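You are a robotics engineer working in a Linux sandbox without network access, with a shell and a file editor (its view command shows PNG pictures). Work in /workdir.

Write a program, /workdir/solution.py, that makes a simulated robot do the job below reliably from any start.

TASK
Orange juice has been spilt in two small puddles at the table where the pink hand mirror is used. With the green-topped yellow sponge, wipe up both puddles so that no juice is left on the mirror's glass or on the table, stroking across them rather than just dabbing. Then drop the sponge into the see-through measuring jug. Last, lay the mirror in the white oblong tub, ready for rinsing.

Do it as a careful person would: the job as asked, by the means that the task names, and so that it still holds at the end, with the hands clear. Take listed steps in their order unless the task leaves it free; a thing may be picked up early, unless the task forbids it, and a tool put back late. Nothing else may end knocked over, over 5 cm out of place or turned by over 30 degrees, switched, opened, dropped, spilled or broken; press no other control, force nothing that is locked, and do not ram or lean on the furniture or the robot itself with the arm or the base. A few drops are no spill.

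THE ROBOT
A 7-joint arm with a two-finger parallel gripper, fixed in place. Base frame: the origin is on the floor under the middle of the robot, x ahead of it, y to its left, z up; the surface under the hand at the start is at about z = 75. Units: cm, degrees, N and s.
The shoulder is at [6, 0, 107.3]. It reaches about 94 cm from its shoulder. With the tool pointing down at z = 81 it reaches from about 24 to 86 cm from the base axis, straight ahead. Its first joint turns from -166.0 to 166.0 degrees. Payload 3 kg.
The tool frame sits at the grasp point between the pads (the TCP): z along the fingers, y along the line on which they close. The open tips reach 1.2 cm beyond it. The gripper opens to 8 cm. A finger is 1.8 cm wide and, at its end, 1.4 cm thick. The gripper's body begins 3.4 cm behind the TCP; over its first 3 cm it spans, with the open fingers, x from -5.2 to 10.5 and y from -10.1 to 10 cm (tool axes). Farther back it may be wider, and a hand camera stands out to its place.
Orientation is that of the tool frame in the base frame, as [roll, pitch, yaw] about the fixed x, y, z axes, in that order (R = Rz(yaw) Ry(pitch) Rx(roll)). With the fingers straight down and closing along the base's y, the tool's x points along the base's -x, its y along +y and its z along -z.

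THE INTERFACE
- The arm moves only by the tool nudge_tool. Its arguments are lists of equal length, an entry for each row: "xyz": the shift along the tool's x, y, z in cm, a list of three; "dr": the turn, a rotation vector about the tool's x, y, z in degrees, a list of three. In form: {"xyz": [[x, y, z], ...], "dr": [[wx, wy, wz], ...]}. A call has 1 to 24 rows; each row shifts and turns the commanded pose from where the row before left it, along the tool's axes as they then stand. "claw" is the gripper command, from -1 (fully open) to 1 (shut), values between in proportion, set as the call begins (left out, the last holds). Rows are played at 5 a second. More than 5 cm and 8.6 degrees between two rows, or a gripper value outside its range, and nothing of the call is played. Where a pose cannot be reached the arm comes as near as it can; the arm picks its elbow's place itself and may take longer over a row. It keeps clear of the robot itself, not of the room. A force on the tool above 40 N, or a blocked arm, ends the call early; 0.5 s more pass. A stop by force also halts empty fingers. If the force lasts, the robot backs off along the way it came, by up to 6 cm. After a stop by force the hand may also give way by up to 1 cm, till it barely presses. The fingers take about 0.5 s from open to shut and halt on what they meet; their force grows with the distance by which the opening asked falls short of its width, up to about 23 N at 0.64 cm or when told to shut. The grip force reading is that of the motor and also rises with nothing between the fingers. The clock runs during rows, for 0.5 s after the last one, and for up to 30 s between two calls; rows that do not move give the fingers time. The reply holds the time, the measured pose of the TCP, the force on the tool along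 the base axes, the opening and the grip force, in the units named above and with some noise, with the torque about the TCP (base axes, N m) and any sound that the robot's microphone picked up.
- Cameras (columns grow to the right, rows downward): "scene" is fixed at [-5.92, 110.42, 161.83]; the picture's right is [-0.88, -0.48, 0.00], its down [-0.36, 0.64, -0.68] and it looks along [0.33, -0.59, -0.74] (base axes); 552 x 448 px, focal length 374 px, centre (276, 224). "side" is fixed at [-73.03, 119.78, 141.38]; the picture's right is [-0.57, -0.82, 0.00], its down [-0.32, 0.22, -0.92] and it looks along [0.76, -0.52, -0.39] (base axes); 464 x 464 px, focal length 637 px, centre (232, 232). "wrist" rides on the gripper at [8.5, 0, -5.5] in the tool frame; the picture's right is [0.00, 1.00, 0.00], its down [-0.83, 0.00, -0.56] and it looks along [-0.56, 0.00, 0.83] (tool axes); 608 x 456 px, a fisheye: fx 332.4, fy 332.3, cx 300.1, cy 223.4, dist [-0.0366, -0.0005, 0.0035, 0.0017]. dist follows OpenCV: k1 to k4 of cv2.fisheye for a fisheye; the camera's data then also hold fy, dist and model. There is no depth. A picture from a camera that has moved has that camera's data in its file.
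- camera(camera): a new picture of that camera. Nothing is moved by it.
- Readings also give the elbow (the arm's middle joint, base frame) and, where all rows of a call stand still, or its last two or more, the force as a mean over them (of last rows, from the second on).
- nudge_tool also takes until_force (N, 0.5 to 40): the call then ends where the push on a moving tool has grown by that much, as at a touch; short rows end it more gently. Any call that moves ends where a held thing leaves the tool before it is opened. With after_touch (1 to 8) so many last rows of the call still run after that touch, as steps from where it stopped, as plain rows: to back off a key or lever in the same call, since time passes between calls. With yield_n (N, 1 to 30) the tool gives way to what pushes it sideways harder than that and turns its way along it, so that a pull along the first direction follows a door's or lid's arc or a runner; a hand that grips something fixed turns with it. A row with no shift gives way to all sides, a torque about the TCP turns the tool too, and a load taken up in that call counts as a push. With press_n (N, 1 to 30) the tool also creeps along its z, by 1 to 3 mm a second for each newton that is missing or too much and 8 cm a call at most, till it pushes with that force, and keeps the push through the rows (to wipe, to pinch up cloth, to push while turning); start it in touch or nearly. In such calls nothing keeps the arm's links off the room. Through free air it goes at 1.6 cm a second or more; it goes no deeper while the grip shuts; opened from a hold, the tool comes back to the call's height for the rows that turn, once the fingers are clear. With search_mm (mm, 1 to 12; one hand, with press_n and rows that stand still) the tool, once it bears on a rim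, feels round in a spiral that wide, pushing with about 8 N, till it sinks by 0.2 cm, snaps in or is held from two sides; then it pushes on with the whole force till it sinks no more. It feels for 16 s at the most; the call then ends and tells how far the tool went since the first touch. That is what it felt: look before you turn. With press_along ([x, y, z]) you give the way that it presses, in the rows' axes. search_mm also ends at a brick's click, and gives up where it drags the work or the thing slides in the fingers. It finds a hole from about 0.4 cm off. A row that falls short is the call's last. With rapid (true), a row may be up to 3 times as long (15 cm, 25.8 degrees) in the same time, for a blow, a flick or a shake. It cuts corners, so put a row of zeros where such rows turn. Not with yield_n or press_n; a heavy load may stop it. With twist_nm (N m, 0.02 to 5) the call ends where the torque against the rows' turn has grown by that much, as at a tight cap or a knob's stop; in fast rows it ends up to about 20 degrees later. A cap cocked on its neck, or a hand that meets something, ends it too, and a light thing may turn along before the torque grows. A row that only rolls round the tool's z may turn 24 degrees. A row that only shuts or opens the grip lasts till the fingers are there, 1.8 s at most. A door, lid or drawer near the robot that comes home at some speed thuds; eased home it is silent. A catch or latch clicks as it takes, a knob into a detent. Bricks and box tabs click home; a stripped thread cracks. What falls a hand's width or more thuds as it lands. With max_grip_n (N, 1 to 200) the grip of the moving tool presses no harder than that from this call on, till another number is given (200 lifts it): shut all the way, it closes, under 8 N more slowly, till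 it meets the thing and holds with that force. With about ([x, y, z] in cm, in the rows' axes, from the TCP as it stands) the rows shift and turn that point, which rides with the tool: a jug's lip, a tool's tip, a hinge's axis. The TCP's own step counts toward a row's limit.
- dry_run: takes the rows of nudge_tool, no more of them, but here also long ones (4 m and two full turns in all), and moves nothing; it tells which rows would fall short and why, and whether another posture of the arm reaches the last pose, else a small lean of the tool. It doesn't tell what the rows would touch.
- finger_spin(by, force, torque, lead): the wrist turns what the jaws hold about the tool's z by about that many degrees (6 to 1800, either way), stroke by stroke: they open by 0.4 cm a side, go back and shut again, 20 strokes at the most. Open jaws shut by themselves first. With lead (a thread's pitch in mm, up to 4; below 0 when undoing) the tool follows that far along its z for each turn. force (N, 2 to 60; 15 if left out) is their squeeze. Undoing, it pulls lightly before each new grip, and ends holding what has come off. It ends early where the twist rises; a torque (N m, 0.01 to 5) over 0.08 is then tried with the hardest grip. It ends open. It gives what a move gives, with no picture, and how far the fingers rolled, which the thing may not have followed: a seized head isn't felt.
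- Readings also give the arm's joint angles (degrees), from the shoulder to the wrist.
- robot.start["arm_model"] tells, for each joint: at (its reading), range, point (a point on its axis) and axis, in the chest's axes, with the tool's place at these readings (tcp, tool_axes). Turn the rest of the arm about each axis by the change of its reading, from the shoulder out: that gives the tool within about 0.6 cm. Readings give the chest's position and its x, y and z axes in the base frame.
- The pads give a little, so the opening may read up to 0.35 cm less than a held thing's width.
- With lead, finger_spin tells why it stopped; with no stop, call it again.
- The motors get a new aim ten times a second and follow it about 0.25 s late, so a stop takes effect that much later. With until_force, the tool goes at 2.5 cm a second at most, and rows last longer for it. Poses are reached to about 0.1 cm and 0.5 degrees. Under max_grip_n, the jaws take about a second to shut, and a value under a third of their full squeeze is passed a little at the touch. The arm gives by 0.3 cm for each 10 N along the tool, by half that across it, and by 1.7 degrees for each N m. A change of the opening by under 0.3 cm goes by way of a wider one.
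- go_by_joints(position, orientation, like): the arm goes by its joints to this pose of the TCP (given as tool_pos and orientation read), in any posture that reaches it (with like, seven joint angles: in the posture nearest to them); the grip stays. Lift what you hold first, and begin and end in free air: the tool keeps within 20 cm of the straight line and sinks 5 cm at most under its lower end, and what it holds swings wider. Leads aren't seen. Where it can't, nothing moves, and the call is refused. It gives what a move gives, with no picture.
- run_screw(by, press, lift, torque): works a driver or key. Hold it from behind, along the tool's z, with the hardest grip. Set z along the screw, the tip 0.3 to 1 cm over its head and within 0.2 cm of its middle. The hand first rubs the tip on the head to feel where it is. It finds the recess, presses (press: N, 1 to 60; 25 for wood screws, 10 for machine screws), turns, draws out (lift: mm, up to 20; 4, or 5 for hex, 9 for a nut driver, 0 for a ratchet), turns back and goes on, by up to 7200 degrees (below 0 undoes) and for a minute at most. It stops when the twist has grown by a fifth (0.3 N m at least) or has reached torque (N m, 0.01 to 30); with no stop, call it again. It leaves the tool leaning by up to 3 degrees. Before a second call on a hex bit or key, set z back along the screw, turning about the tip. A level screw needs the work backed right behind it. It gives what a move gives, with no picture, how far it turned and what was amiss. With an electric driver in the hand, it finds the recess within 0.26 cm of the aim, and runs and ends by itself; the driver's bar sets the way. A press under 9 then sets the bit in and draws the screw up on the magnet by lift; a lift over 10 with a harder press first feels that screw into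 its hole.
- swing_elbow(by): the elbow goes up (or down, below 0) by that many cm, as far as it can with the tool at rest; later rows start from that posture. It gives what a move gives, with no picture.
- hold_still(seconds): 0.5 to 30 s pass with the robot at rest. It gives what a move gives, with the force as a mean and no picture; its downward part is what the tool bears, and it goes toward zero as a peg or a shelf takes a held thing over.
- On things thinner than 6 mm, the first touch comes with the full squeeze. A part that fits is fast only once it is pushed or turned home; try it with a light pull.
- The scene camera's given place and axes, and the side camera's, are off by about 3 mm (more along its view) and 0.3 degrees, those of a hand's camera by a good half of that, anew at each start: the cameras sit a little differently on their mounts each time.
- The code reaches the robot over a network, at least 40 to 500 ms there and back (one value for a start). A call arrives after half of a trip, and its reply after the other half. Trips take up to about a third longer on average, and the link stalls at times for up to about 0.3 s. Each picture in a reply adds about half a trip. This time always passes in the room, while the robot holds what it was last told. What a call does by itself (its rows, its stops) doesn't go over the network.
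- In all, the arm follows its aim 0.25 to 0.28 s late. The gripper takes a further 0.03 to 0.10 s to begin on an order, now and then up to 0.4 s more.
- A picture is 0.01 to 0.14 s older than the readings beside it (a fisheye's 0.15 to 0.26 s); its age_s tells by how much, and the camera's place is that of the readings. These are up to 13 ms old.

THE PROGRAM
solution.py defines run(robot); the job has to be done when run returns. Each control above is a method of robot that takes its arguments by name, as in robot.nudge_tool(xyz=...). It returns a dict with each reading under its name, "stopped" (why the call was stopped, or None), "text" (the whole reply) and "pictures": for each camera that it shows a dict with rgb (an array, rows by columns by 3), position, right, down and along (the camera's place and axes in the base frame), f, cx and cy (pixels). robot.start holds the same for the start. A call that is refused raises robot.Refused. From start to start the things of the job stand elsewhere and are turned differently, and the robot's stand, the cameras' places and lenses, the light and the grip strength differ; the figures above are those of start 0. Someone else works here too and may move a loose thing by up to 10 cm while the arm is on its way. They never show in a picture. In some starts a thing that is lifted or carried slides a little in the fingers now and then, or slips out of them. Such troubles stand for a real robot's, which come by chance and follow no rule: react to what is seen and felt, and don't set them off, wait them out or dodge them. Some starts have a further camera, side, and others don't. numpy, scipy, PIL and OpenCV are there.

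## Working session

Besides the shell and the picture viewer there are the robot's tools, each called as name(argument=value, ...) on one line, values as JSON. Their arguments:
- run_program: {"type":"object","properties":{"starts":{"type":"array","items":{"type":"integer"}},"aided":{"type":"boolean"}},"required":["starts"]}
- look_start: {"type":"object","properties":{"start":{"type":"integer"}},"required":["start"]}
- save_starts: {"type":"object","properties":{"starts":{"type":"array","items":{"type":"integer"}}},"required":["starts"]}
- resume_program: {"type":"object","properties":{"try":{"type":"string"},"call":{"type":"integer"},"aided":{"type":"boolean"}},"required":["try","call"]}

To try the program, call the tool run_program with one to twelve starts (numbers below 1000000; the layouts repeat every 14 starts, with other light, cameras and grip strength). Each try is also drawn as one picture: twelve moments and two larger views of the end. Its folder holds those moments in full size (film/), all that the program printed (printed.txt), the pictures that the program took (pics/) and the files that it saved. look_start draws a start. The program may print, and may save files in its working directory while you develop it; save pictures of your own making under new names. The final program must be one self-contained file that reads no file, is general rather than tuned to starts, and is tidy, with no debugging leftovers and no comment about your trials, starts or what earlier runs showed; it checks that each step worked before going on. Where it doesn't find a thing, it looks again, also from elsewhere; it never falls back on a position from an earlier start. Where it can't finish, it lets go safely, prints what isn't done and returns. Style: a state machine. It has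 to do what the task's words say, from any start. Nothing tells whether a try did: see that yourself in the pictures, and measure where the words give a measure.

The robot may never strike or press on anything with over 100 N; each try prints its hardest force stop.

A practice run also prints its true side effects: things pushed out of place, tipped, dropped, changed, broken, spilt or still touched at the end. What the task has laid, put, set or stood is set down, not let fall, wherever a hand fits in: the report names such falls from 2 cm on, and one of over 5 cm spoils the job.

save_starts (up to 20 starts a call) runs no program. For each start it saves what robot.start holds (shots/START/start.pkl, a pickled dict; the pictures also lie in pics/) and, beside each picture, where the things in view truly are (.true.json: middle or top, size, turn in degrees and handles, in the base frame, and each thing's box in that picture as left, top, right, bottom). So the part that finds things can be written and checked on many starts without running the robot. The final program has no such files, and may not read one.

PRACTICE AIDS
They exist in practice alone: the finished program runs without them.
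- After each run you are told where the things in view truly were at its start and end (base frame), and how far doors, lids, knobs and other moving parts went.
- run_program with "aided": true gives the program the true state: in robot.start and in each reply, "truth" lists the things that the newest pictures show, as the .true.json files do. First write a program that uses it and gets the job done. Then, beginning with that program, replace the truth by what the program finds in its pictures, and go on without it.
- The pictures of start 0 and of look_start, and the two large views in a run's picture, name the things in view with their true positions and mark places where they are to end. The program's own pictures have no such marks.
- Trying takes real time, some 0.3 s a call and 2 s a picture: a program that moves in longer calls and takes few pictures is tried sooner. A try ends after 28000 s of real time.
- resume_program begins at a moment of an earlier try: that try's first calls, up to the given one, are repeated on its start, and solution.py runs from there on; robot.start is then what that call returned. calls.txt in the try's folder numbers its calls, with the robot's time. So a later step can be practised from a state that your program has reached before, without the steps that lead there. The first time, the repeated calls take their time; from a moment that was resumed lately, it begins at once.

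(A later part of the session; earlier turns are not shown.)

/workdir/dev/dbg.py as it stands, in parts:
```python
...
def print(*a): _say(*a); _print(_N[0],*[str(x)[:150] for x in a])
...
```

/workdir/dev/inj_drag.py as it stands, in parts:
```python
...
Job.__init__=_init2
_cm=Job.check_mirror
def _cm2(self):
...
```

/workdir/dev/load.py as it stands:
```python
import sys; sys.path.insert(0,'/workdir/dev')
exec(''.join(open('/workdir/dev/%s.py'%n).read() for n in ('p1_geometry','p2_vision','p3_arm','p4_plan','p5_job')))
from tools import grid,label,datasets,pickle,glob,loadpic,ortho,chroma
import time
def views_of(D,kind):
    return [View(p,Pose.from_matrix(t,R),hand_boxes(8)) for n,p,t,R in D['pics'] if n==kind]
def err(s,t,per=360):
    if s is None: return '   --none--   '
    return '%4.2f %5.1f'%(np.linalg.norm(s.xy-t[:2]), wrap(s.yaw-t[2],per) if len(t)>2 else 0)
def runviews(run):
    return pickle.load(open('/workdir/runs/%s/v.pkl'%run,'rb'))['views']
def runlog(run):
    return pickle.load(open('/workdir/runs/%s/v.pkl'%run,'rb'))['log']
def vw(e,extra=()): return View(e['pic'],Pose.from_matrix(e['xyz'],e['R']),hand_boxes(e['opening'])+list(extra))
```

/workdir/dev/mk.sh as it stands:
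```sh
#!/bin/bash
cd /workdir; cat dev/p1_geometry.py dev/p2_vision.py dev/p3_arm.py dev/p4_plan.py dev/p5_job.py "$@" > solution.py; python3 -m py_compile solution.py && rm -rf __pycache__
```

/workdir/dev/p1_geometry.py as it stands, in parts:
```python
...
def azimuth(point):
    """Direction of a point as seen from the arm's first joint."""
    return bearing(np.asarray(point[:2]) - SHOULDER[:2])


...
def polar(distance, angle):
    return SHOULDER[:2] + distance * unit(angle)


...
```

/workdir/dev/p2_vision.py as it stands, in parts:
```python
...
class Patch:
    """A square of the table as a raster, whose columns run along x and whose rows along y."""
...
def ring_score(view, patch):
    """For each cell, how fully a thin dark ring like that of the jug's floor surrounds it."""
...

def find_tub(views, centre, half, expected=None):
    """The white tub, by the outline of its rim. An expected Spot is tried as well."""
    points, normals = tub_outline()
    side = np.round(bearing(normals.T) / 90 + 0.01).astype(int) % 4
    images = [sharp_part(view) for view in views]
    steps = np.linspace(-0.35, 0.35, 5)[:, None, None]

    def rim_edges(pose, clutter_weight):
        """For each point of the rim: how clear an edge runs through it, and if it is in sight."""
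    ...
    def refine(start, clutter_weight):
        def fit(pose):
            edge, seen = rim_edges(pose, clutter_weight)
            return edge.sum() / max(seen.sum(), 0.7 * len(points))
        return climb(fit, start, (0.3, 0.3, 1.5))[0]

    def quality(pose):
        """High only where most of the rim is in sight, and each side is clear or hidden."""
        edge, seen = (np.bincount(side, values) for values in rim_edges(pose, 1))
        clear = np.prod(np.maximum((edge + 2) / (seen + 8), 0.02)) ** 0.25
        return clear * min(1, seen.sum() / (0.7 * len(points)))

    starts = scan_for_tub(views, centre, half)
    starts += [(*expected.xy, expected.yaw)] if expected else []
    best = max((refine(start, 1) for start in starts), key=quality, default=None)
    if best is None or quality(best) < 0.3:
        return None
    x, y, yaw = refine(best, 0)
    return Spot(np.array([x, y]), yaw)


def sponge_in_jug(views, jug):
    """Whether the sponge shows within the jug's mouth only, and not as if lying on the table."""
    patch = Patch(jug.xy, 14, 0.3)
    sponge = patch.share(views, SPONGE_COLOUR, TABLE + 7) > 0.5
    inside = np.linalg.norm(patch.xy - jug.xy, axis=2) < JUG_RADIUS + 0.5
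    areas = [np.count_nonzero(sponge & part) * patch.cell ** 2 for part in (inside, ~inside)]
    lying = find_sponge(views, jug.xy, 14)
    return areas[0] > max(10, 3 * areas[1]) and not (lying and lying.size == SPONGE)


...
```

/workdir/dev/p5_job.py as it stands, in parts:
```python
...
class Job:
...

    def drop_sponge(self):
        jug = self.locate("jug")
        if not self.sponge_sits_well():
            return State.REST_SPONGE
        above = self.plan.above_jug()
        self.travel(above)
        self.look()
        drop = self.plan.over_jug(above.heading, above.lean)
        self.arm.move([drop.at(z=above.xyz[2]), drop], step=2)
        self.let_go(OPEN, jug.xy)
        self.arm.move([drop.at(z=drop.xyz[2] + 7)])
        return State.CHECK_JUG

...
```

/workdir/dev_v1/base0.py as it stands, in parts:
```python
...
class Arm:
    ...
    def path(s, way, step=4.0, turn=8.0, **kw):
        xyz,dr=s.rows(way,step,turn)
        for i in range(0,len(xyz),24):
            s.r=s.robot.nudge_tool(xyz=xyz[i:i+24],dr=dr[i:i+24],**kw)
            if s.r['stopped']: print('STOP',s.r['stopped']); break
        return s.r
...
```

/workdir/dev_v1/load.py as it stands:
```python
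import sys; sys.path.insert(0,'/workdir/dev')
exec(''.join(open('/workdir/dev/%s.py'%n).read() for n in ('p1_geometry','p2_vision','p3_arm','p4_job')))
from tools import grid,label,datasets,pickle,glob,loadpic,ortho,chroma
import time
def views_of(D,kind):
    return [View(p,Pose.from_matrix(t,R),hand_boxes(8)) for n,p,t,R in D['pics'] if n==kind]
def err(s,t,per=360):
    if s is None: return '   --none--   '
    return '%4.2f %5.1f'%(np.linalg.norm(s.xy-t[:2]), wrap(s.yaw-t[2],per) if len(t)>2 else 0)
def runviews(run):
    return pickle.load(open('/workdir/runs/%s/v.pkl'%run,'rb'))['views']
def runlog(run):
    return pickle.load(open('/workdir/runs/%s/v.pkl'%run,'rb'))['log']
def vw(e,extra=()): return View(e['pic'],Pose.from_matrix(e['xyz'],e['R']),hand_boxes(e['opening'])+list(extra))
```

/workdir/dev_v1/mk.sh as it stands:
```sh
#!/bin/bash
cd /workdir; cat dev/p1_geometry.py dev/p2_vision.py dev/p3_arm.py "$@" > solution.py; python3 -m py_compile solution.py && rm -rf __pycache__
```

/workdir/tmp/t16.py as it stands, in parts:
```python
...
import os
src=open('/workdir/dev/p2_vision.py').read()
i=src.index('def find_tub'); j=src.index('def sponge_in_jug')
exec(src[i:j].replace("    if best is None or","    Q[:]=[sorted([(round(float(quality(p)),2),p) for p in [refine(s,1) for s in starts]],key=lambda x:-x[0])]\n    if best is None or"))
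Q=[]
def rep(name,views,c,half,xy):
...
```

run_program(starts=[18,22,19], aided=true)

```text
start 18: the program ran to its end; ended at 181 s after 121 calls; force stops 0; side effects: none; picture: runs/035_start18/film.png
truly, at the start (base frame, cm): sponge middle [33.5, 39.2, 76.6]; measuring jug middle [54.7, 26.3, 82.2], turned 143.0 degrees; hand mirror middle [8.5, 58.0, 75.6], turned -45.0 degrees; soaking tub top [46.2, 69.2, 75.3], turned -47.0 degrees
truly, at the end (base frame, cm): sponge middle [37.5, 37.0, 76.6]; measuring jug middle [54.7, 26.3, 82.2], turned 143.0 degrees; hand mirror middle [22.9, 43.9, 75.6], turned -45.0 degrees; soaking tub top [46.2, 69.2, 75.3], turned -47.0 degrees; centre table drawer middle [18.5, 53.1, 61.8], slid to 0.0 (shut 0.0, open 34.4); soaking tub middle [46.2, 69.2, 78.7], turned -47.0 degrees
truly, parts that move: centre table drawer slides from 0 (shut) to 344 (open) mm: 0 at the start, 0 to 0 on the way, 0 at the end; top right table drawer slides from 0 (shut) to 344 (open) mm: 0 at the start, 0 to 0 on the way, 0 at the end
41 mirror [8.5, 58.0] 315
42    drag [10.6, 55.9, 77.4] h85 l0 r0 [17.7, 48.8, 77.4]
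73 mirror [15.4, 51.0] 315
74    drag [17.6, 48.9, 77.4] h77 l0 r0 [24.6, 41.8, 77.4]
80 MOVED sponge [33.5 39.2 76.6] [35.8 38.3 76.6] drag_mirror d9
105 mirror [22.7, 43.8] 315
115 MOVED sponge [35.8 38.3 76.6] [37.5 37.  76.6] fetch_mirror d24
115 Setback in laying the mirror in the tub: forced.
115 Setback in laying the mirror in the tub: forced.
121 Not done: laying the mirror in the tub.

start 22: the program ran to its end; ended at 174 s after 121 calls; force stops 0; side effects: none; picture: runs/035_start22/film.png
truly, at the start (base frame, cm): sponge middle [53.4, 15.6, 76.6]; measuring jug middle [43.0, -4.1, 82.2], turned -177.0 degrees; hand mirror middle [42.0, 35.0, 75.6], turned -90.0 degrees; soaking tub top [69.0, 37.0, 75.3], turned -158.0 degrees
truly, at the end (base frame, cm): sponge middle [53.4, 15.6, 76.6]; measuring jug middle [43.0, -4.1, 82.2], turned -177.0 degrees; hand mirror middle [38.1, 15.6, 75.6], turned -91.0 degrees; soaking tub top [69.0, 37.0, 75.3], turned -158.0 degrees; centre table drawer middle [45.6, 24.5, 61.8], slid to 0.0 (shut 0.0, open 34.4); soaking tub middle [69.0, 37.0, 78.7], turned -158.0 degrees
truly, parts that move: centre table drawer slides from 0 (shut) to 344 (open) mm: 0 at the start, 0 to 0 on the way, 0 at the end; top left table drawer slides from 0 (shut) to 344 (open) mm: 0 at the start, 0 to 0 on the way, 0 at the end; top right table drawer slides from 0 (shut) to 344 (open) mm: 0 at the start, 0 to 0 on the way, 0 at the end; table cupboard door turns from 0 (shut) to 105 (open) degrees: 0 at the start, 0 to 0 on the way, 0 at the end
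41 mirror [41.9, 34.9] 270
42    drag [41.9, 31.9, 77.4] h42 l0 r0 [41.9, 21.9, 77.4]
73 mirror [42.0, 25.0] 270
74    drag [42.0, 22.0, 77.4] h-44 l0 r0 [38.1, 12.7, 77.4]
105 mirror [38.1, 15.7] 270
115 Setback in laying the mirror in the tub: forced.
115 Setback in laying the mirror in the tub: forced.
121 Not done: laying the mirror in the tub.

start 19: the program ran to its end; ended at 76 s after 45 calls; force stops 0; side effects: none; picture: runs/035_start19/film.png
truly, at the start (base frame, cm): sponge middle [55.4, 32.6, 76.6]; measuring jug middle [48.8, 3.0, 82.2], turned -34.0 degrees; hand mirror middle [42.0, 40.0, 75.6], turned -90.0 degrees; soaking tub top [84.1, 20.8, 75.3], turned 152.0 degrees
truly, at the end (base frame, cm): sponge middle [55.3, 32.2, 76.6]; measuring jug middle [48.8, 3.0, 82.2], turned -34.0 degrees; hand mirror middle [42.0, 40.0, 75.6], turned -90.0 degrees; soaking tub top [84.1, 20.8, 75.3], turned 152.0 degrees; centre table drawer middle [45.6, 29.5, 61.8], slid to 0.0 (shut 0.0, open 34.4); soaking tub middle [84.1, 20.8, 78.7], turned 152.0 degrees; lilac hairbrush middle [65.6, 61.0, 76.4], turned 3.0 degrees
truly, parts that move: centre table drawer slides from 0 (shut) to 344 (open) mm: 0 at the start, 0 to 0 on the way, 0 at the end
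39 Setback in wiping the mirror's glass: forced.
40 Setback in wiping the mirror's glass: forced.
45 Not done: wiping the mirror's glass.
```

```bash
cd /workdir; dev/mk.sh dev/dbg.py; rm -rf dev_v3; cp -r dev dev_v3
```

```text
(no output)
```

run_program(starts=[14,197,198,199,200,201,202], aided=true)

```text
start 14: the program ran to its end; ended at 396 s after 278 calls; force stops 0; side effects: none; picture: runs/036_start14/film.png
truly, at the start (base frame, cm): sponge middle [26.4, 56.1, 76.6]; measuring jug middle [47.3, 61.1, 82.2], turned -111.0 degrees; hand mirror middle [5.0, 61.5, 75.6], turned -45.0 degrees; soaking tub top [25.3, 85.4, 75.3], turned 129.0 degrees
truly, at the end (base frame, cm): sponge middle [48.0, 62.7, 80.1]; measuring jug middle [47.3, 61.1, 82.2], turned -111.0 degrees; hand mirror middle [25.3, 84.9, 76.0], turned 128.0 degrees; soaking tub top [25.3, 85.4, 75.3], turned 129.0 degrees; soaking tub middle [25.3, 85.4, 78.7], turned 129.0 degrees; flat hair tangle middle [60.9, 54.5, 78.2]; lilac hairbrush middle [6.8, 93.0, 76.4], turned 48.0 degrees; round hair tangle middle [63.2, 57.8, 78.2]; mint hairbrush middle [58.3, 51.5, 76.4], turned 51.0 degrees
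truly, parts that move: centre table drawer slides from 0 (shut) to 344 (open) mm: 0 at the start, 0 to 0 on the way, 0 at the end
214 MOVED hand mirror [ 4.8 61.5 75.6] [-3.8 63.4 75.6] fetch_mirror d8
215 Setback in taking the mirror: the hand met something on its way down.
278 The job is done.

start 197: the program ran to its end; ended at 324 s after 193 calls; force stops 0; side effects: none; picture: runs/036_start197/film.png
truly, at the start (base frame, cm): sponge middle [54.6, 0.6, 76.6]; measuring jug middle [51.5, -17.1, 82.2], turned 160.0 degrees; hand mirror middle [47.0, 30.0, 75.6], turned -90.0 degrees; soaking tub top [72.2, 29.6, 75.3], turned 60.0 degrees
truly, at the end (base frame, cm): sponge middle [52.1, -18.2, 80.1]; measuring jug middle [51.5, -17.1, 82.2], turned 161.0 degrees; hand mirror middle [72.2, 30.8, 76.0], turned 58.0 degrees; soaking tub top [72.3, 29.7, 75.3], turned 59.0 degrees; soaking tub middle [72.3, 29.7, 78.7], turned 59.0 degrees; lilac hairbrush middle [70.6, 51.0, 76.4], turned 3.0 degrees; flat hair tangle middle [81.7, -14.5, 78.2]; round hair tangle middle [85.6, -13.8, 78.2]; mint hairbrush middle [77.6, -14.8, 76.4], turned 6.0 degrees
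truly, parts that move: top right table drawer slides from 0 (shut) to 344 (open) mm: 0 at the start, 0 to 0 on the way, 0 at the end; centre table drawer slides from 0 (shut) to 344 (open) mm: 0 at the start, 0 to 0 on the way, 0 at the end
193 The job is done.

start 198: the program ran to its end; ended at 348 s after 226 calls; force stops 0; side effects: none; picture: runs/036_start198/film.png
truly, at the start (base frame, cm): sponge middle [57.4, 13.8, 76.6]; measuring jug middle [41.8, -18.2, 82.2], turned 6.0 degrees; hand mirror middle [42.0, 35.0, 75.6], turned -90.0 degrees; soaking tub top [77.4, 20.1, 75.3], turned 42.0 degrees
truly, at the end (base frame, cm): sponge middle [40.5, -18.1, 80.1]; measuring jug middle [41.8, -18.2, 82.2], turned 6.0 degrees; hand mirror middle [77.8, 19.9, 76.0], turned 42.0 degrees; soaking tub top [77.4, 20.1, 75.3], turned 42.0 degrees; soaking tub middle [77.4, 20.1, 78.7], turned 42.0 degrees; round hair tangle middle [80.6, -8.8, 78.2]; flat hair tangle middle [76.7, -9.5, 78.2]; mint hairbrush middle [72.6, -9.8, 76.4], turned 6.0 degrees; long hair tangle middle [77.4, -21.7, 78.2]; small hair tangle middle [81.6, -22.6, 78.2]; pink hairbrush middle [72.9, -21.8, 76.4], turned -5.0 degrees
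truly, parts that move: centre table drawer slides from 0 (shut) to 344 (open) mm: 0 at the start, 0 to 0 on the way, 0 at the end
47 rest None
226 The job is done.

start 199: the program ran to its end; ended at 310 s after 229 calls; force stops 0; side effects: none; picture: runs/036_start199/film.png
truly, at the start (base frame, cm): sponge middle [30.8, 67.8, 76.6]; measuring jug middle [46.6, 16.4, 82.2], turned -59.0 degrees; hand mirror middle [8.5, 58.0, 75.6], turned -45.0 degrees; soaking tub top [54.8, 64.5, 75.3], turned -136.0 degrees
truly, at the end (base frame, cm): sponge middle [45.8, 17.3, 80.1]; measuring jug middle [46.6, 16.4, 82.2], turned -59.0 degrees; hand mirror middle [55.2, 64.5, 76.0], turned 44.0 degrees; soaking tub top [54.8, 64.5, 75.3], turned -136.0 degrees; flat hair tangle middle [64.5, 51.0, 78.2]; round hair tangle middle [66.7, 54.3, 78.2]; mint hairbrush middle [61.8, 48.0, 76.4], turned 51.0 degrees; soaking tub middle [54.8, 64.5, 78.7], turned -136.0 degrees; long hair tangle middle [73.6, 43.0, 78.2]; small hair tangle middle [77.2, 45.3, 78.2]; pink hairbrush middle [70.5, 39.7, 76.4], turned 40.0 degrees; brush-cleaning rake middle [84.9, 35.3, 75.7], turned -45.0 degrees; old toothbrush middle [91.9, 42.5, 75.8], turned -45.0 degrees
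truly, parts that move: centre table drawer slides from 0 (shut) to 344 (open) mm: 0 at the start, 0 to 0 on the way, 0 at the end; top right table drawer slides from 0 (shut) to 344 (open) mm: 0 at the start, 0 to 0 on the way, 0 at the end; middle right table drawer slides from 0 (shut) to 344 (open) mm: 0 at the start, 0 to 0 on the way, 0 at the end
174 Setback in taking the mirror: the mirror isn't in the fingers.
229 The job is done.

start 200: the program ran to its end; ended at 312 s after 220 calls; force stops 0; side effects: none; picture: runs/036_start200/film.png
truly, at the start (base frame, cm): sponge middle [33.5, 39.2, 76.6]; measuring jug middle [54.7, 26.4, 82.2], turned 143.0 degrees; hand mirror middle [8.5, 58.0, 75.6], turned -45.0 degrees; soaking tub top [46.1, 69.2, 75.3], turned -47.0 degrees
truly, at the end (base frame, cm): sponge middle [55.8, 25.3, 80.1]; measuring jug middle [54.7, 26.4, 82.2], turned 143.0 degrees; hand mirror middle [46.0, 69.0, 76.0], turned 134.0 degrees; soaking tub top [46.1, 69.2, 75.3], turned -47.0 degrees; soaking tub middle [46.1, 69.2, 78.7], turned -47.0 degrees; flat hair tangle middle [64.5, 51.0, 78.2]; round hair tangle middle [66.7, 54.3, 78.2]; mint hairbrush middle [61.8, 48.0, 76.4], turned 51.0 degrees; long hair tangle middle [73.6, 43.0, 78.2]; small hair tangle middle [77.2, 45.3, 78.2]; pink hairbrush middle [70.5, 39.7, 76.4], turned 40.0 degrees
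truly, parts that move: centre table drawer slides from 0 (shut) to 344 (open) mm: 0 at the start, 0 to 0 on the way, 0 at the end; top right table drawer slides from 0 (shut) to 344 (open) mm: 0 at the start, 0 to 0 on the way, 0 at the end; middle right table drawer slides from 0 (shut) to 344 (open) mm: 0 at the start, 0 to 0 on the way, 0 at the end
164 MOVED hand mirror [ 8.5 58.  75.6] [ 3.3 59.2 75.6] fetch_mirror d8
165 Setback in taking the mirror: the hand met something on its way down.
220 The job is done.

start 201: the program ran to its end; ended at 300 s after 191 calls; force stops 0; side effects: none; picture: runs/036_start201/film.png
truly, at the start (base frame, cm): sponge middle [55.4, 32.6, 76.6]; measuring jug middle [48.8, 3.0, 82.2], turned -34.0 degrees; hand mirror middle [42.0, 40.0, 75.6], turned -90.0 degrees; soaking tub top [84.1, 20.8, 75.3], turned 152.0 degrees
truly, at the end (base frame, cm): sponge middle [47.3, 4.0, 80.1]; measuring jug middle [48.8, 3.0, 82.2], turned -34.0 degrees; hand mirror middle [83.8, 20.8, 76.0], turned -28.0 degrees; soaking tub top [84.1, 20.8, 75.3], turned 152.0 degrees; soaking tub middle [84.1, 20.8, 78.7], turned 152.0 degrees; round hair tangle middle [80.6, -3.8, 78.2]; flat hair tangle middle [76.7, -4.5, 78.2]; mint hairbrush middle [72.6, -4.8, 76.4], turned 6.0 degrees; long hair tangle middle [77.4, -16.7, 78.2]; small hair tangle middle [81.6, -17.6, 78.2]; pink hairbrush middle [72.9, -16.8, 76.4], turned -5.0 degrees
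truly, parts that move: centre table drawer slides from 0 (shut) to 344 (open) mm: 0 at the start, 0 to 0 on the way, 0 at the end; top left table drawer slides from 0 (shut) to 344 (open) mm: 0 at the start, 0 to 0 on the way, 0 at the end; top right table drawer slides from 0 (shut) to 344 (open) mm: 0 at the start, 0 to 0 on the way, 0 at the end
191 The job is done.

start 202: the program ran to its end; ended at 290 s after 189 calls; force stops 0; side effects: none; picture: runs/036_start202/film.png
truly, at the start (base frame, cm): sponge middle [55.5, 21.7, 76.6]; measuring jug middle [34.9, -11.0, 82.2], turned -16.0 degrees; hand mirror middle [40.7, 36.2, 75.6], turned 94.0 degrees; soaking tub top [86.3, 32.5, 75.3], turned 66.0 degrees
truly, at the end (base frame, cm): sponge middle [33.5, -10.7, 80.1]; measuring jug middle [34.9, -11.0, 82.2], turned -16.0 degrees; hand mirror middle [86.3, 32.8, 76.0], turned 65.0 degrees; soaking tub top [86.3, 32.5, 75.3], turned 66.0 degrees; soaking tub middle [86.3, 32.5, 78.7], turned 66.0 degrees; round hair tangle middle [80.6, -8.8, 78.2]; flat hair tangle middle [76.7, -9.5, 78.2]; mint hairbrush middle [72.6, -9.8, 76.4], turned 6.0 degrees
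truly, parts that move: centre table drawer slides from 0 (shut) to 344 (open) mm: 0 at the start, 0 to 0 on the way, 0 at the end; top right table drawer slides from 0 (shut) to 344 (open) mm: 0 at the start, 0 to 0 on the way, 0 at the end; top left table drawer slides from 0 (shut) to 344 (open) mm: 0 at the start, 0 to 0 on the way, 0 at the end
189 The job is done.
```

```bash
cd /workdir; sed -n 1,28p runs/036_start198/log.txt | cut -c1-170; cat dev/sv.py; python3 dev/sv.py 036_start198 40 72
```

```text
   0 >> survey t=0
   0    posture [0.9, -35.1, 2.8, 131.2, 1.6, 83.9, 3.1]
  25    found {'sponge': ([57.5, 13.7], 90), 'mirror': ([42.2, 34.8], 270), 'jug': ([40.6, -18.3], 0), 'tub': ([77.5, 20.0], 42), 'puddle': ([40.3, 14.2], 0)}
  25 >> fetch_sponge t=24
  33    located tub [77.6, 19.9] 41 () None
  37    located sponge [57.5, 13.7] 91 (9.5, 6.5, 3.3) None
  38    grip [57.4, 11.7, 78.1] h91 l0 r-12 [0.7, 13.4]
  42    grip [57.3, 11.8, 78.1] h90 l0 r-12 [0.7, 13.4]
  47 >> rest_sponge t=69
  47 rest None
  52 >> fetch_sponge t=77
  60    located tub [77.7, 20.0] 42 () None
  64    located sponge [55.8, 15.1] 47 (9.5, 6.5, 3.3) None
  65    grip [55.8, 15.1, 77.2] h47 l0 r0 [2.3, 15.9]
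  69    grip [55.9, 15.2, 77.2] h47 l0 r0 [2.2, 16.0]
  74 >> wipe_glass t=106
  78    seat [0.1, 0.3] 4.45 5.6
  79    strokes [44.9, 25.4, 78.7] h39 l0 r0 [39.3, 32.5, 78.7]
  91 >> wipe_glass t=136
  95    seat [0.0, 0.3] 4.45 6.0
  96    strokes [44.9, 25.4, 78.7] h39 l0 r0 [39.3, 32.4, 78.7]
 108 >> wipe_glass t=166
 112    seat [-0.0, 0.3] 4.43 6.2
 113    strokes [44.8, 25.6, 78.7] h39 l0 r0 [39.1, 32.6, 78.7]
 125 >> wipe_glass t=197
 129    seat [-0.0, 0.3] 4.43 5.9
 129    find_traces (5.3, 0, [42.0, 29.1], 0)
 129 >> wipe_table t=201
exec(open('/workdir/dev/load.py').read())
run=sys.argv[1]; a,b=int(sys.argv[2]),int(sys.argv[3])
V=[e for e in runviews(run) if a<=e['n']<=b][:12]
ims=[label(cv2.resize(e['pic']['rgb']*(110/e['pic']['rgb'].mean()),None,fx=0.8,fy=0.8,interpolation=cv2.INTER_AREA),'%d %s'%(e['n'],e['state'])) for e in V]
grid(ims,min(4,len(ims)) if len(ims)!=6 and len(ims)!=9 else 3,'/workdir/tmp/a.png')
```

View /workdir/tmp/a.png

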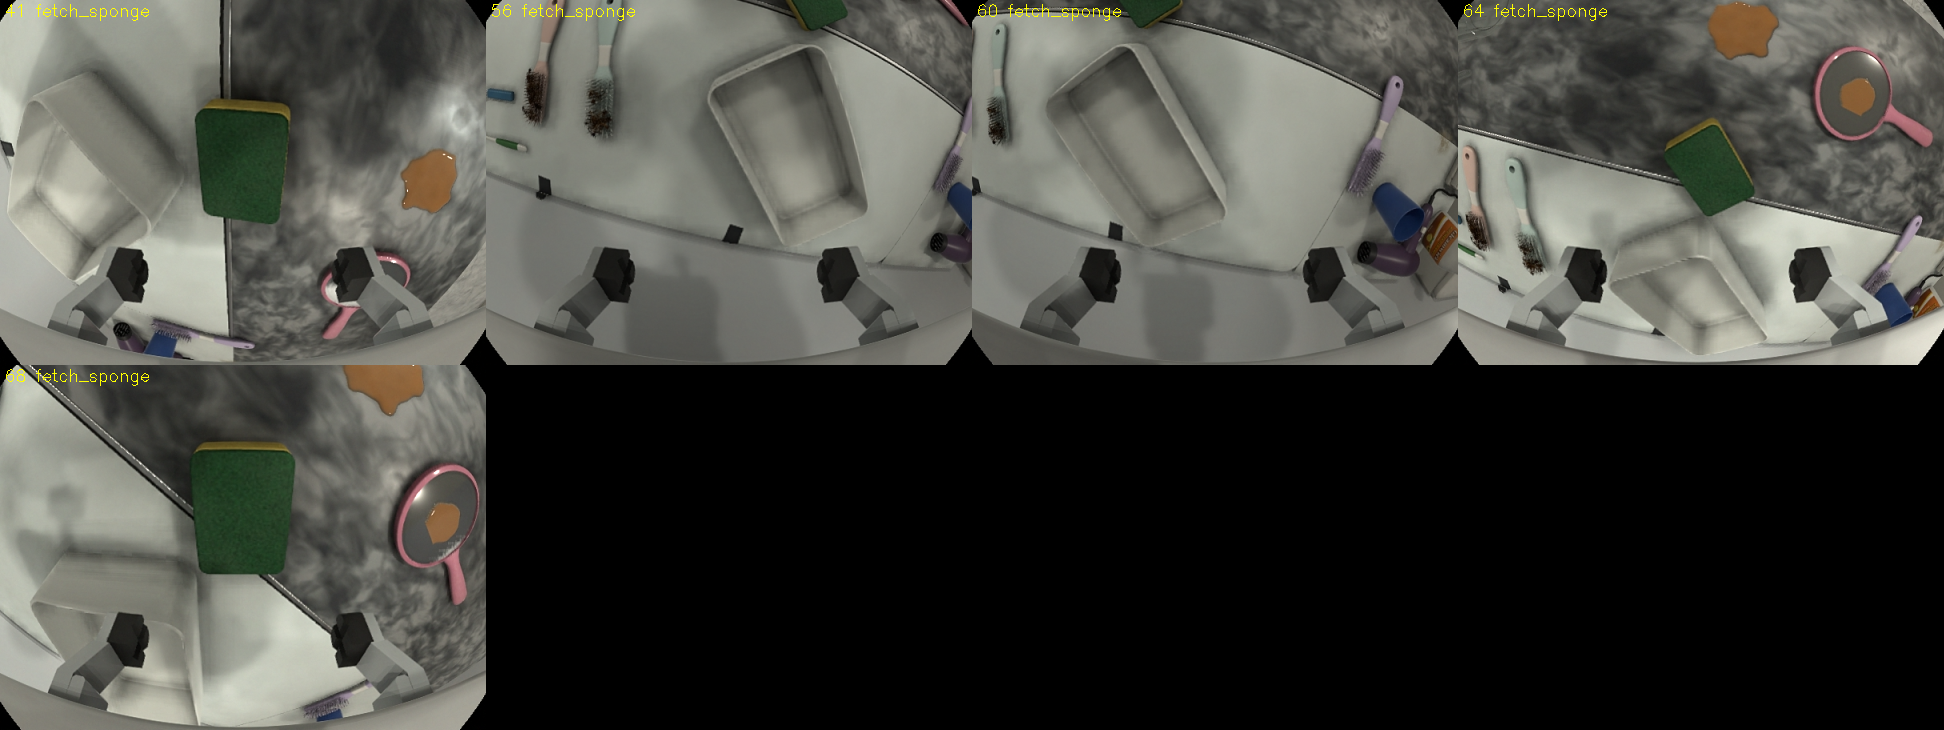

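View /workdir/runs/036_start14/film.png

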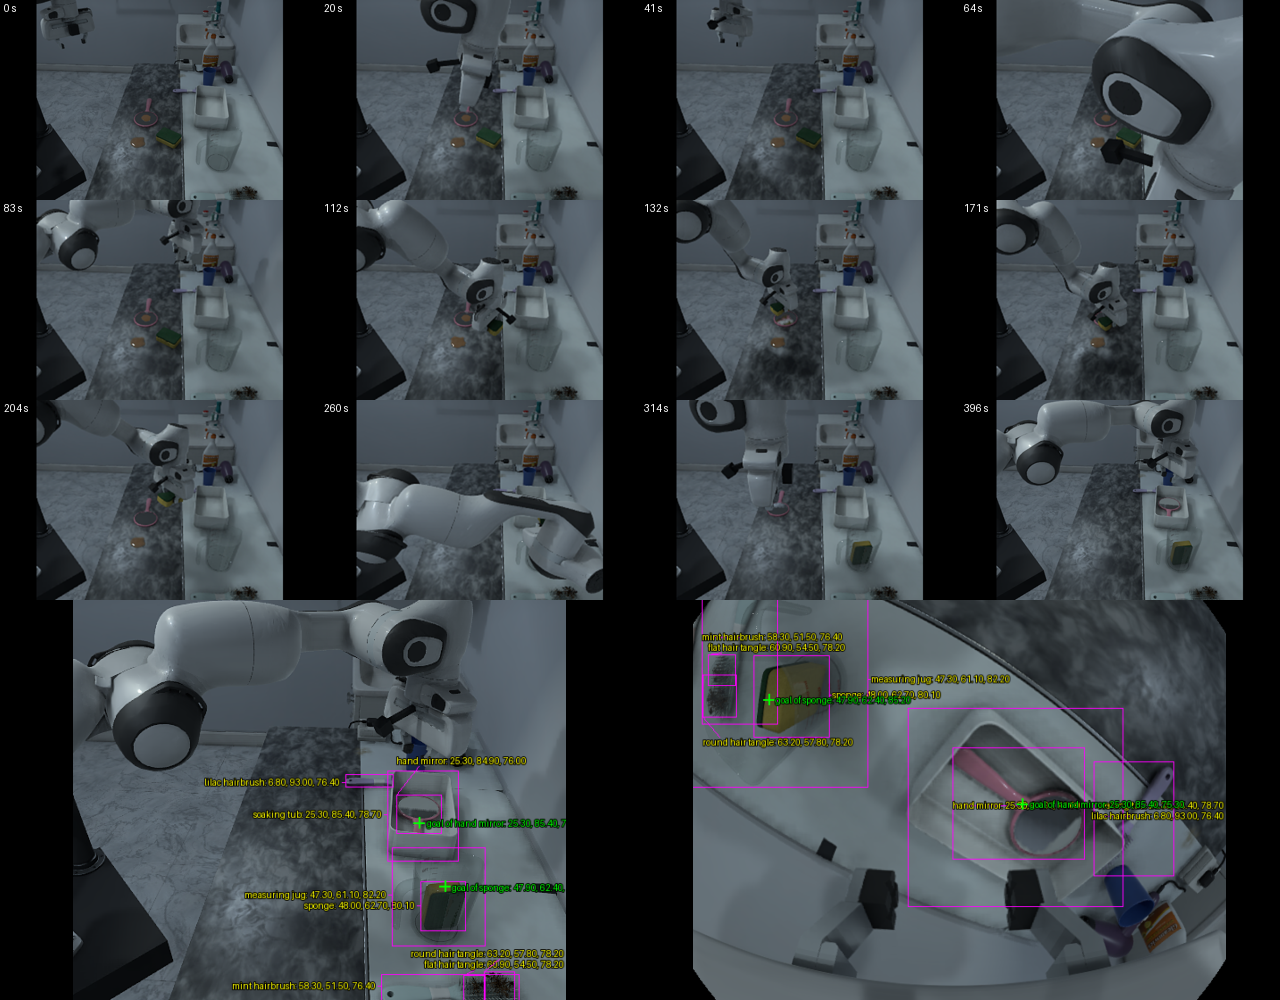

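run_program(starts=[203,204,205,206,207,208,209], aided=true)

```text
start 203: the program ran to its end; ended at 334 s after 222 calls; force stops 1, the hardest at 40 N; side effects: none; picture: runs/037_start203/film.png
truly, at the start (base frame, cm): sponge middle [31.4, 56.3, 76.6]; measuring jug middle [32.8, 28.8, 82.2], turned 151.0 degrees; hand mirror middle [8.5, 58.0, 75.6], turned -45.0 degrees; soaking tub top [49.0, 72.2, 75.3], turned -85.0 degrees
truly, at the end (base frame, cm): sponge middle [34.0, 27.2, 80.1]; measuring jug middle [32.8, 28.8, 82.2], turned 151.0 degrees; hand mirror middle [12.6, 54.0, 75.6], turned -43.0 degrees; soaking tub top [49.0, 72.2, 75.3], turned -85.0 degrees; lilac hairbrush middle [10.3, 89.5, 76.4], turned 48.0 degrees
truly, parts that move: centre table drawer slides from 0 (shut) to 344 (open) mm: 0 at the start, 0 to 0 on the way, 0 at the end
172 MOVED hand mirror [ 8.5 58.  75.6] [12.4 54.5 75.6] fetch_mirror d8
174 Setback in taking the mirror: the mirror isn't in the fingers.
212 Setback in laying the mirror in the tub: the arm didn't get there (out of reach).
213 Setback in laying the mirror in the tub: the arm didn't get there (out of reach).
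214 Setback in laying the mirror in the tub: the arm didn't get there (out of reach).
215 Setback in laying the mirror in the tub: the arm didn't get there (out of reach).
216 Setback in laying the mirror in the tub: the arm didn't get there (out of reach).
222 Not done: laying the mirror in the tub.

start 204: the program ran to its end; ended at 324 s after 211 calls; force stops 0; side effects: none; picture: runs/037_start204/film.png
truly, at the start (base frame, cm): sponge middle [53.4, 15.6, 76.6]; measuring jug middle [43.0, -4.1, 82.2], turned -177.0 degrees; hand mirror middle [42.0, 35.0, 75.6], turned -90.0 degrees; soaking tub top [69.0, 37.0, 75.3], turned -158.0 degrees
truly, at the end (base frame, cm): sponge middle [43.9, -4.5, 80.1]; measuring jug middle [43.0, -4.1, 82.2], turned -177.0 degrees; hand mirror middle [69.6, 37.2, 76.0], turned 22.0 degrees; soaking tub top [69.0, 37.0, 75.3], turned -158.0 degrees; soaking tub middle [69.0, 37.0, 78.7], turned -158.0 degrees; lilac hairbrush middle [65.6, 56.0, 76.4], turned 3.0 degrees; flat hair tangle middle [76.7, -9.5, 78.2]; round hair tangle middle [80.6, -8.8, 78.2]; mint hairbrush middle [72.6, -9.8, 76.4], turned 6.0 degrees
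truly, parts that move: top right table drawer slides from 0 (shut) to 344 (open) mm: 0 at the start, 0 to 0 on the way, 0 at the end; centre table drawer slides from 0 (shut) to 344 (open) mm: 0 at the start, 0 to 0 on the way, 0 at the end; top left table drawer slides from 0 (shut) to 344 (open) mm: 0 at the start, 0 to 0 on the way, 0 at the end
211 The job is done.

start 205: the program ran to its end; ended at 275 s after 191 calls; force stops 0; side effects: none; picture: runs/037_start205/film.png
truly, at the start (base frame, cm): sponge middle [26.1, 66.4, 76.6]; measuring jug middle [50.8, 27.1, 82.2], turned 108.0 degrees; hand mirror middle [8.5, 58.0, 75.6], turned -45.0 degrees; soaking tub top [55.9, 71.4, 75.3], turned 112.0 degrees
truly, at the end (base frame, cm): sponge middle [50.8, 25.1, 80.1]; measuring jug middle [50.8, 27.1, 82.2], turned 108.0 degrees; hand mirror middle [55.7, 70.8, 76.0], turned 110.0 degrees; soaking tub top [55.9, 71.4, 75.3], turned 112.0 degrees; flat hair tangle middle [64.5, 51.0, 78.2]; round hair tangle middle [66.7, 54.3, 78.2]; mint hairbrush middle [61.8, 48.0, 76.4], turned 51.0 degrees; soaking tub middle [55.9, 71.4, 78.7], turned 112.0 degrees; long hair tangle middle [73.6, 43.0, 78.2]; small hair tangle middle [77.2, 45.3, 78.2]; pink hairbrush middle [70.5, 39.7, 76.4], turned 40.0 degrees; brush-cleaning rake middle [84.9, 35.3, 75.7], turned -45.0 degrees
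truly, parts that move: centre table drawer slides from 0 (shut) to 344 (open) mm: 0 at the start, 0 to 0 on the way, 0 at the end; top right table drawer slides from 0 (shut) to 344 (open) mm: 0 at the start, 0 to 0 on the way, 0 at the end
191 The job is done.

start 206: the program ran to its end; ended at 324 s after 235 calls; force stops 0; side effects: none; picture: runs/037_start206/film.png
truly, at the start (base frame, cm): sponge middle [54.8, 21.8, 76.6]; measuring jug middle [37.5, -14.5, 82.2], turned 98.0 degrees; hand mirror middle [42.0, 35.0, 75.6], turned -90.0 degrees; soaking tub top [78.8, 18.9, 75.3], turned -7.0 degrees
truly, at the end (base frame, cm): sponge middle [37.5, -16.0, 80.1]; measuring jug middle [37.5, -14.5, 82.2], turned 98.0 degrees; hand mirror middle [79.0, 18.8, 76.0], turned -7.0 degrees; soaking tub top [78.8, 18.9, 75.3], turned -7.0 degrees; soaking tub middle [78.8, 18.9, 78.7], turned -7.0 degrees; round hair tangle middle [80.6, -8.8, 78.2]; flat hair tangle middle [76.7, -9.5, 78.2]; mint hairbrush middle [72.6, -9.8, 76.4], turned 6.0 degrees; long hair tangle middle [77.4, -21.7, 78.2]; small hair tangle middle [81.6, -22.6, 78.2]; pink hairbrush middle [72.9, -21.8, 76.4], turned -5.0 degrees
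truly, parts that move: centre table drawer slides from 0 (shut) to 344 (open) mm: 0 at the start, 0 to 0 on the way, 0 at the end; top right table drawer slides from 0 (shut) to 344 (open) mm: 0 at the start, 0 to 0 on the way, 0 at the end; middle right table drawer slides from 0 (shut) to 344 (open) mm: 0 at the start, 0 to 0 on the way, 0 at the end
171 MOVED hand mirror [41.9 35.1 75.6] [35.1 35.8 75.6] fetch_mirror d8
173 Setback in taking the mirror: the mirror isn't in the fingers.
235 The job is done.

start 207: the program ran to its end; ended at 340 s after 231 calls; force stops 0; side effects: none; picture: runs/037_start207/film.png
truly, at the start (base frame, cm): sponge middle [35.9, 68.0, 76.6]; measuring jug middle [41.9, 15.4, 82.2], turned -163.0 degrees; hand mirror middle [12.0, 54.4, 75.6], turned -45.0 degrees; soaking tub top [52.2, 55.0, 75.3], turned 62.0 degrees
truly, at the end (base frame, cm): sponge middle [42.5, 17.1, 80.3]; measuring jug middle [41.9, 15.4, 82.2], turned -163.0 degrees; hand mirror middle [51.8, 55.3, 76.0], turned 63.0 degrees; soaking tub top [52.2, 55.0, 75.3], turned 62.0 degrees; flat hair tangle middle [68.0, 47.5, 78.2]; soaking tub middle [52.2, 55.0, 78.7], turned 62.0 degrees; round hair tangle middle [70.3, 50.7, 78.2]; mint hairbrush middle [65.3, 44.4, 76.4], turned 51.0 degrees; long hair tangle middle [77.2, 39.4, 78.2]; pink hairbrush middle [74.1, 36.1, 76.4], turned 40.0 degrees; small hair tangle middle [80.7, 41.7, 78.2]; brush-cleaning rake middle [88.5, 31.7, 75.7], turned -45.0 degrees
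truly, parts that move: centre table drawer slides from 0 (shut) to 344 (open) mm: 0 at the start, 0 to 0 on the way, 0 at the end
178 Setback in taking the mirror: the mirror isn't in the fingers.
231 The job is done.

start 208: the program ran to its end; ended at 378 s after 260 calls; force stops 1, the hardest at 40 N; side effects: none; picture: runs/037_start208/film.png
truly, at the start (base frame, cm): sponge middle [32.2, 60.2, 76.6]; measuring jug middle [32.6, 30.0, 82.2], turned 43.0 degrees; hand mirror middle [4.3, 63.0, 75.6], turned 40.0 degrees; soaking tub top [41.4, 82.0, 75.3], turned -136.0 degrees
truly, at the end (base frame, cm): sponge middle [31.8, 29.1, 80.1]; measuring jug middle [32.6, 30.0, 82.2], turned 43.0 degrees; hand mirror middle [41.8, 81.9, 76.0], turned 46.0 degrees; soaking tub top [41.4, 82.0, 75.3], turned -136.0 degrees; soaking tub middle [41.4, 82.0, 78.7], turned -136.0 degrees; flat hair tangle middle [60.9, 54.6, 78.2]; round hair tangle middle [63.2, 57.8, 78.2]; mint hairbrush middle [58.3, 51.5, 76.4], turned 51.0 degrees; long hair tangle middle [70.1, 46.5, 78.2]; small hair tangle middle [73.7, 48.8, 78.2]; pink hairbrush middle [67.0, 43.2, 76.4], turned 40.0 degrees
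truly, parts that move: centre table drawer slides from 0 (shut) to 344 (open) mm: 0 at the start, 0 to 0 on the way, 0 at the end; top right table drawer slides from 0 (shut) to 344 (open) mm: 0 at the start, 0 to 0 on the way, 0 at the end; top left table drawer slides from 0 (shut) to 344 (open) mm: 0 at the start, 0 to 0 on the way, 0 at the end; middle right table drawer slides from 0 (shut) to 344 (open) mm: 0 at the start, 0 to 0 on the way, 0 at the end; table cupboard door turns from 0 (shut) to 105 (open) degrees: 0 at the start, 0 to 0 on the way, 0 at the end
47 rest None
197 MOVED hand mirror [ 4.2 63.  75.6] [ 7.5 54.6 75.6] fetch_mirror d8
199 Setback in taking the mirror: the mirror isn't in the fingers.
260 The job is done.

start 209: the program ran to its end; ended at 343 s after 241 calls; force stops 0; side effects: none; picture: runs/037_start209/film.png
truly, at the start (base frame, cm): sponge middle [30.9, 53.4, 76.6]; measuring jug middle [38.4, 23.6, 82.2], turned -79.0 degrees; hand mirror middle [9.3, 59.3, 75.6], turned 146.0 degrees; soaking tub top [46.1, 66.2, 75.3], turned -62.0 degrees
truly, at the end (base frame, cm): sponge middle [38.3, 24.9, 80.1]; measuring jug middle [38.4, 23.6, 82.2], turned -79.0 degrees; hand mirror middle [46.9, 64.6, 76.0], turned 119.0 degrees; soaking tub top [46.3, 66.0, 75.3], turned -62.0 degrees; soaking tub middle [46.3, 66.0, 78.7], turned -62.0 degrees; flat hair tangle middle [64.5, 51.0, 78.2]; round hair tangle middle [66.7, 54.3, 78.2]; mint hairbrush middle [61.8, 48.0, 76.4], turned 51.0 degrees; long hair tangle middle [73.6, 43.0, 78.2]; small hair tangle middle [77.2, 45.3, 78.2]; pink hairbrush middle [70.5, 39.7, 76.4], turned 40.0 degrees
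truly, parts that move: top right table drawer slides from 0 (shut) to 344 (open) mm: 0 at the start, 0 to 0 on the way, 0 at the end; centre table drawer slides from 0 (shut) to 344 (open) mm: 0 at the start, 0 to 0 on the way, 0 at the end
241 The job is done.
```

```bash
cd /workdir; export OMP_NUM_THREADS=1; cat > tmp/t18.py <<'E'
exec(open('/workdir/dev/load.py').read())
import os
src=open('/workdir/dev/p2_vision.py').read()
i=src.index('def find_tub'); j=src.index('def sponge_in_jug')
exec(src[i:j].replace("    if best is None or","    Q[:]=[sorted([(round(float(quality(p)),2),p) for p in [refine(s,1) for s in starts]],key=lambda x:-x[0])]\n    if best is None or"))
Q=[]
def rep(views,c,half,xy):
    t=find_tub(views,c,half)
    good=[q for q,p in Q[0] if np.linalg.norm(p[:2]-xy)<1.5]; bad=[q for q,p in Q[0] if np.linalg.norm(p[:2]-xy)>2]
    return (max(good,default=0),max(bad,default=0))
for d in sorted(glob.glob('/workdir/runs/'+sys.argv[1])):
    run=os.path.basename(d); A=runviews(run); V=[e for e in A if e['state']=='survey'][:6]
    o=[o for e in A for o in e['truth'] if o['name']=='soaking tub'][0]; xy=np.array(o.get('centre',o.get('top'))[:2])
    C=[e for e in A if e['state']=='check_mirror']
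    J=[o for e in A for o in e['truth'] if o['name']=='measuring jug'][0]['centre']
    js=max(ring_score(vw(e),Patch(J,10,0.15)).max() for e in V); jc=[ring_score(vw(e),Patch(J,10,0.15)).max() for e in A if e['state']=='drop_sponge'][0]
    print(run,'grey %.0f'%V[2]['pic']['rgb'].mean(),'survey',rep([vw(e) for e in V],polar(55,(azimuth(V[2]['xyz'])+azimuth(V[3]['xyz']))/2),55,xy),'close',rep([vw(e) for e in C[:2]],xy,14,xy),'last',rep([vw(e) for e in C[-4:-2]],xy,14,xy),'jug %.2f %.2f'%(js,jc))
E
(python3 tmp/t18.py '036*' > tmp/o1.txt &); python3 tmp/t18.py '037*'; sleep 5; cat tmp/o1.txt
```

```text
037_start203 grey 73 survey (0.41, 0.13) close (0.5, 0.12) last (0.44, 0.18) jug 0.94 0.93
037_start204 grey 82 survey (0.45, 0.12) close (0.57, 0.18) last (0.49, 0.17) jug 0.97 0.96
037_start205 grey 67 survey (0.34, 0.1) close (0.49, 0) last (0.47, 0) jug 0.89 0.84
037_start206 grey 71 survey (0.55, 0.11) close (0.6, 0.3) last (0.6, 0.31) jug 0.95 0.92
037_start207 grey 77 survey (0.37, 0.15) close (0.43, 0.26) last (0.41, 0.28) jug 0.94 0.93
037_start208 grey 76 survey (0.55, 0.2) close (0.56, 0.12) last (0.56, 0.35) jug 0.98 0.95
037_start209 grey 78 survey (0.33, 0.23) close (0.5, 0.2) last (0.49, 0.15) jug 0.91 0.97
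036_start14 grey 65 survey (0.3, 0.14) close (0.53, 0.22) last (0.52, 0.17) jug 0.93 0.97
036_start197 grey 79 survey (0.45, 0.11) close (0.52, 0.13) last (0.46, 0.14) jug 0.90 0.90
036_start198 grey 77 survey (0.47, 0.11) close (0.52, 0) last (0.56, 0) jug 0.96 0.95
036_start199 grey 63 survey (0.45, 0.12) close (0.56, 0.4) last (0.54, 0.41) jug 0.94 0.97
036_start200 grey 81 survey (0.35, 0.26) close (0.54, 0.2) last (0.56, 0.19) jug 0.91 0.93
036_start201 grey 79 survey (0.46, 0.21) close (0.55, 0) last (0.58, 0.16) jug 0.82 0.78
036_start202 grey 79 survey (0.43, 0.15) close (0.56, 0.12) last (0.54, 0.25) jug 0.85 0.93
```

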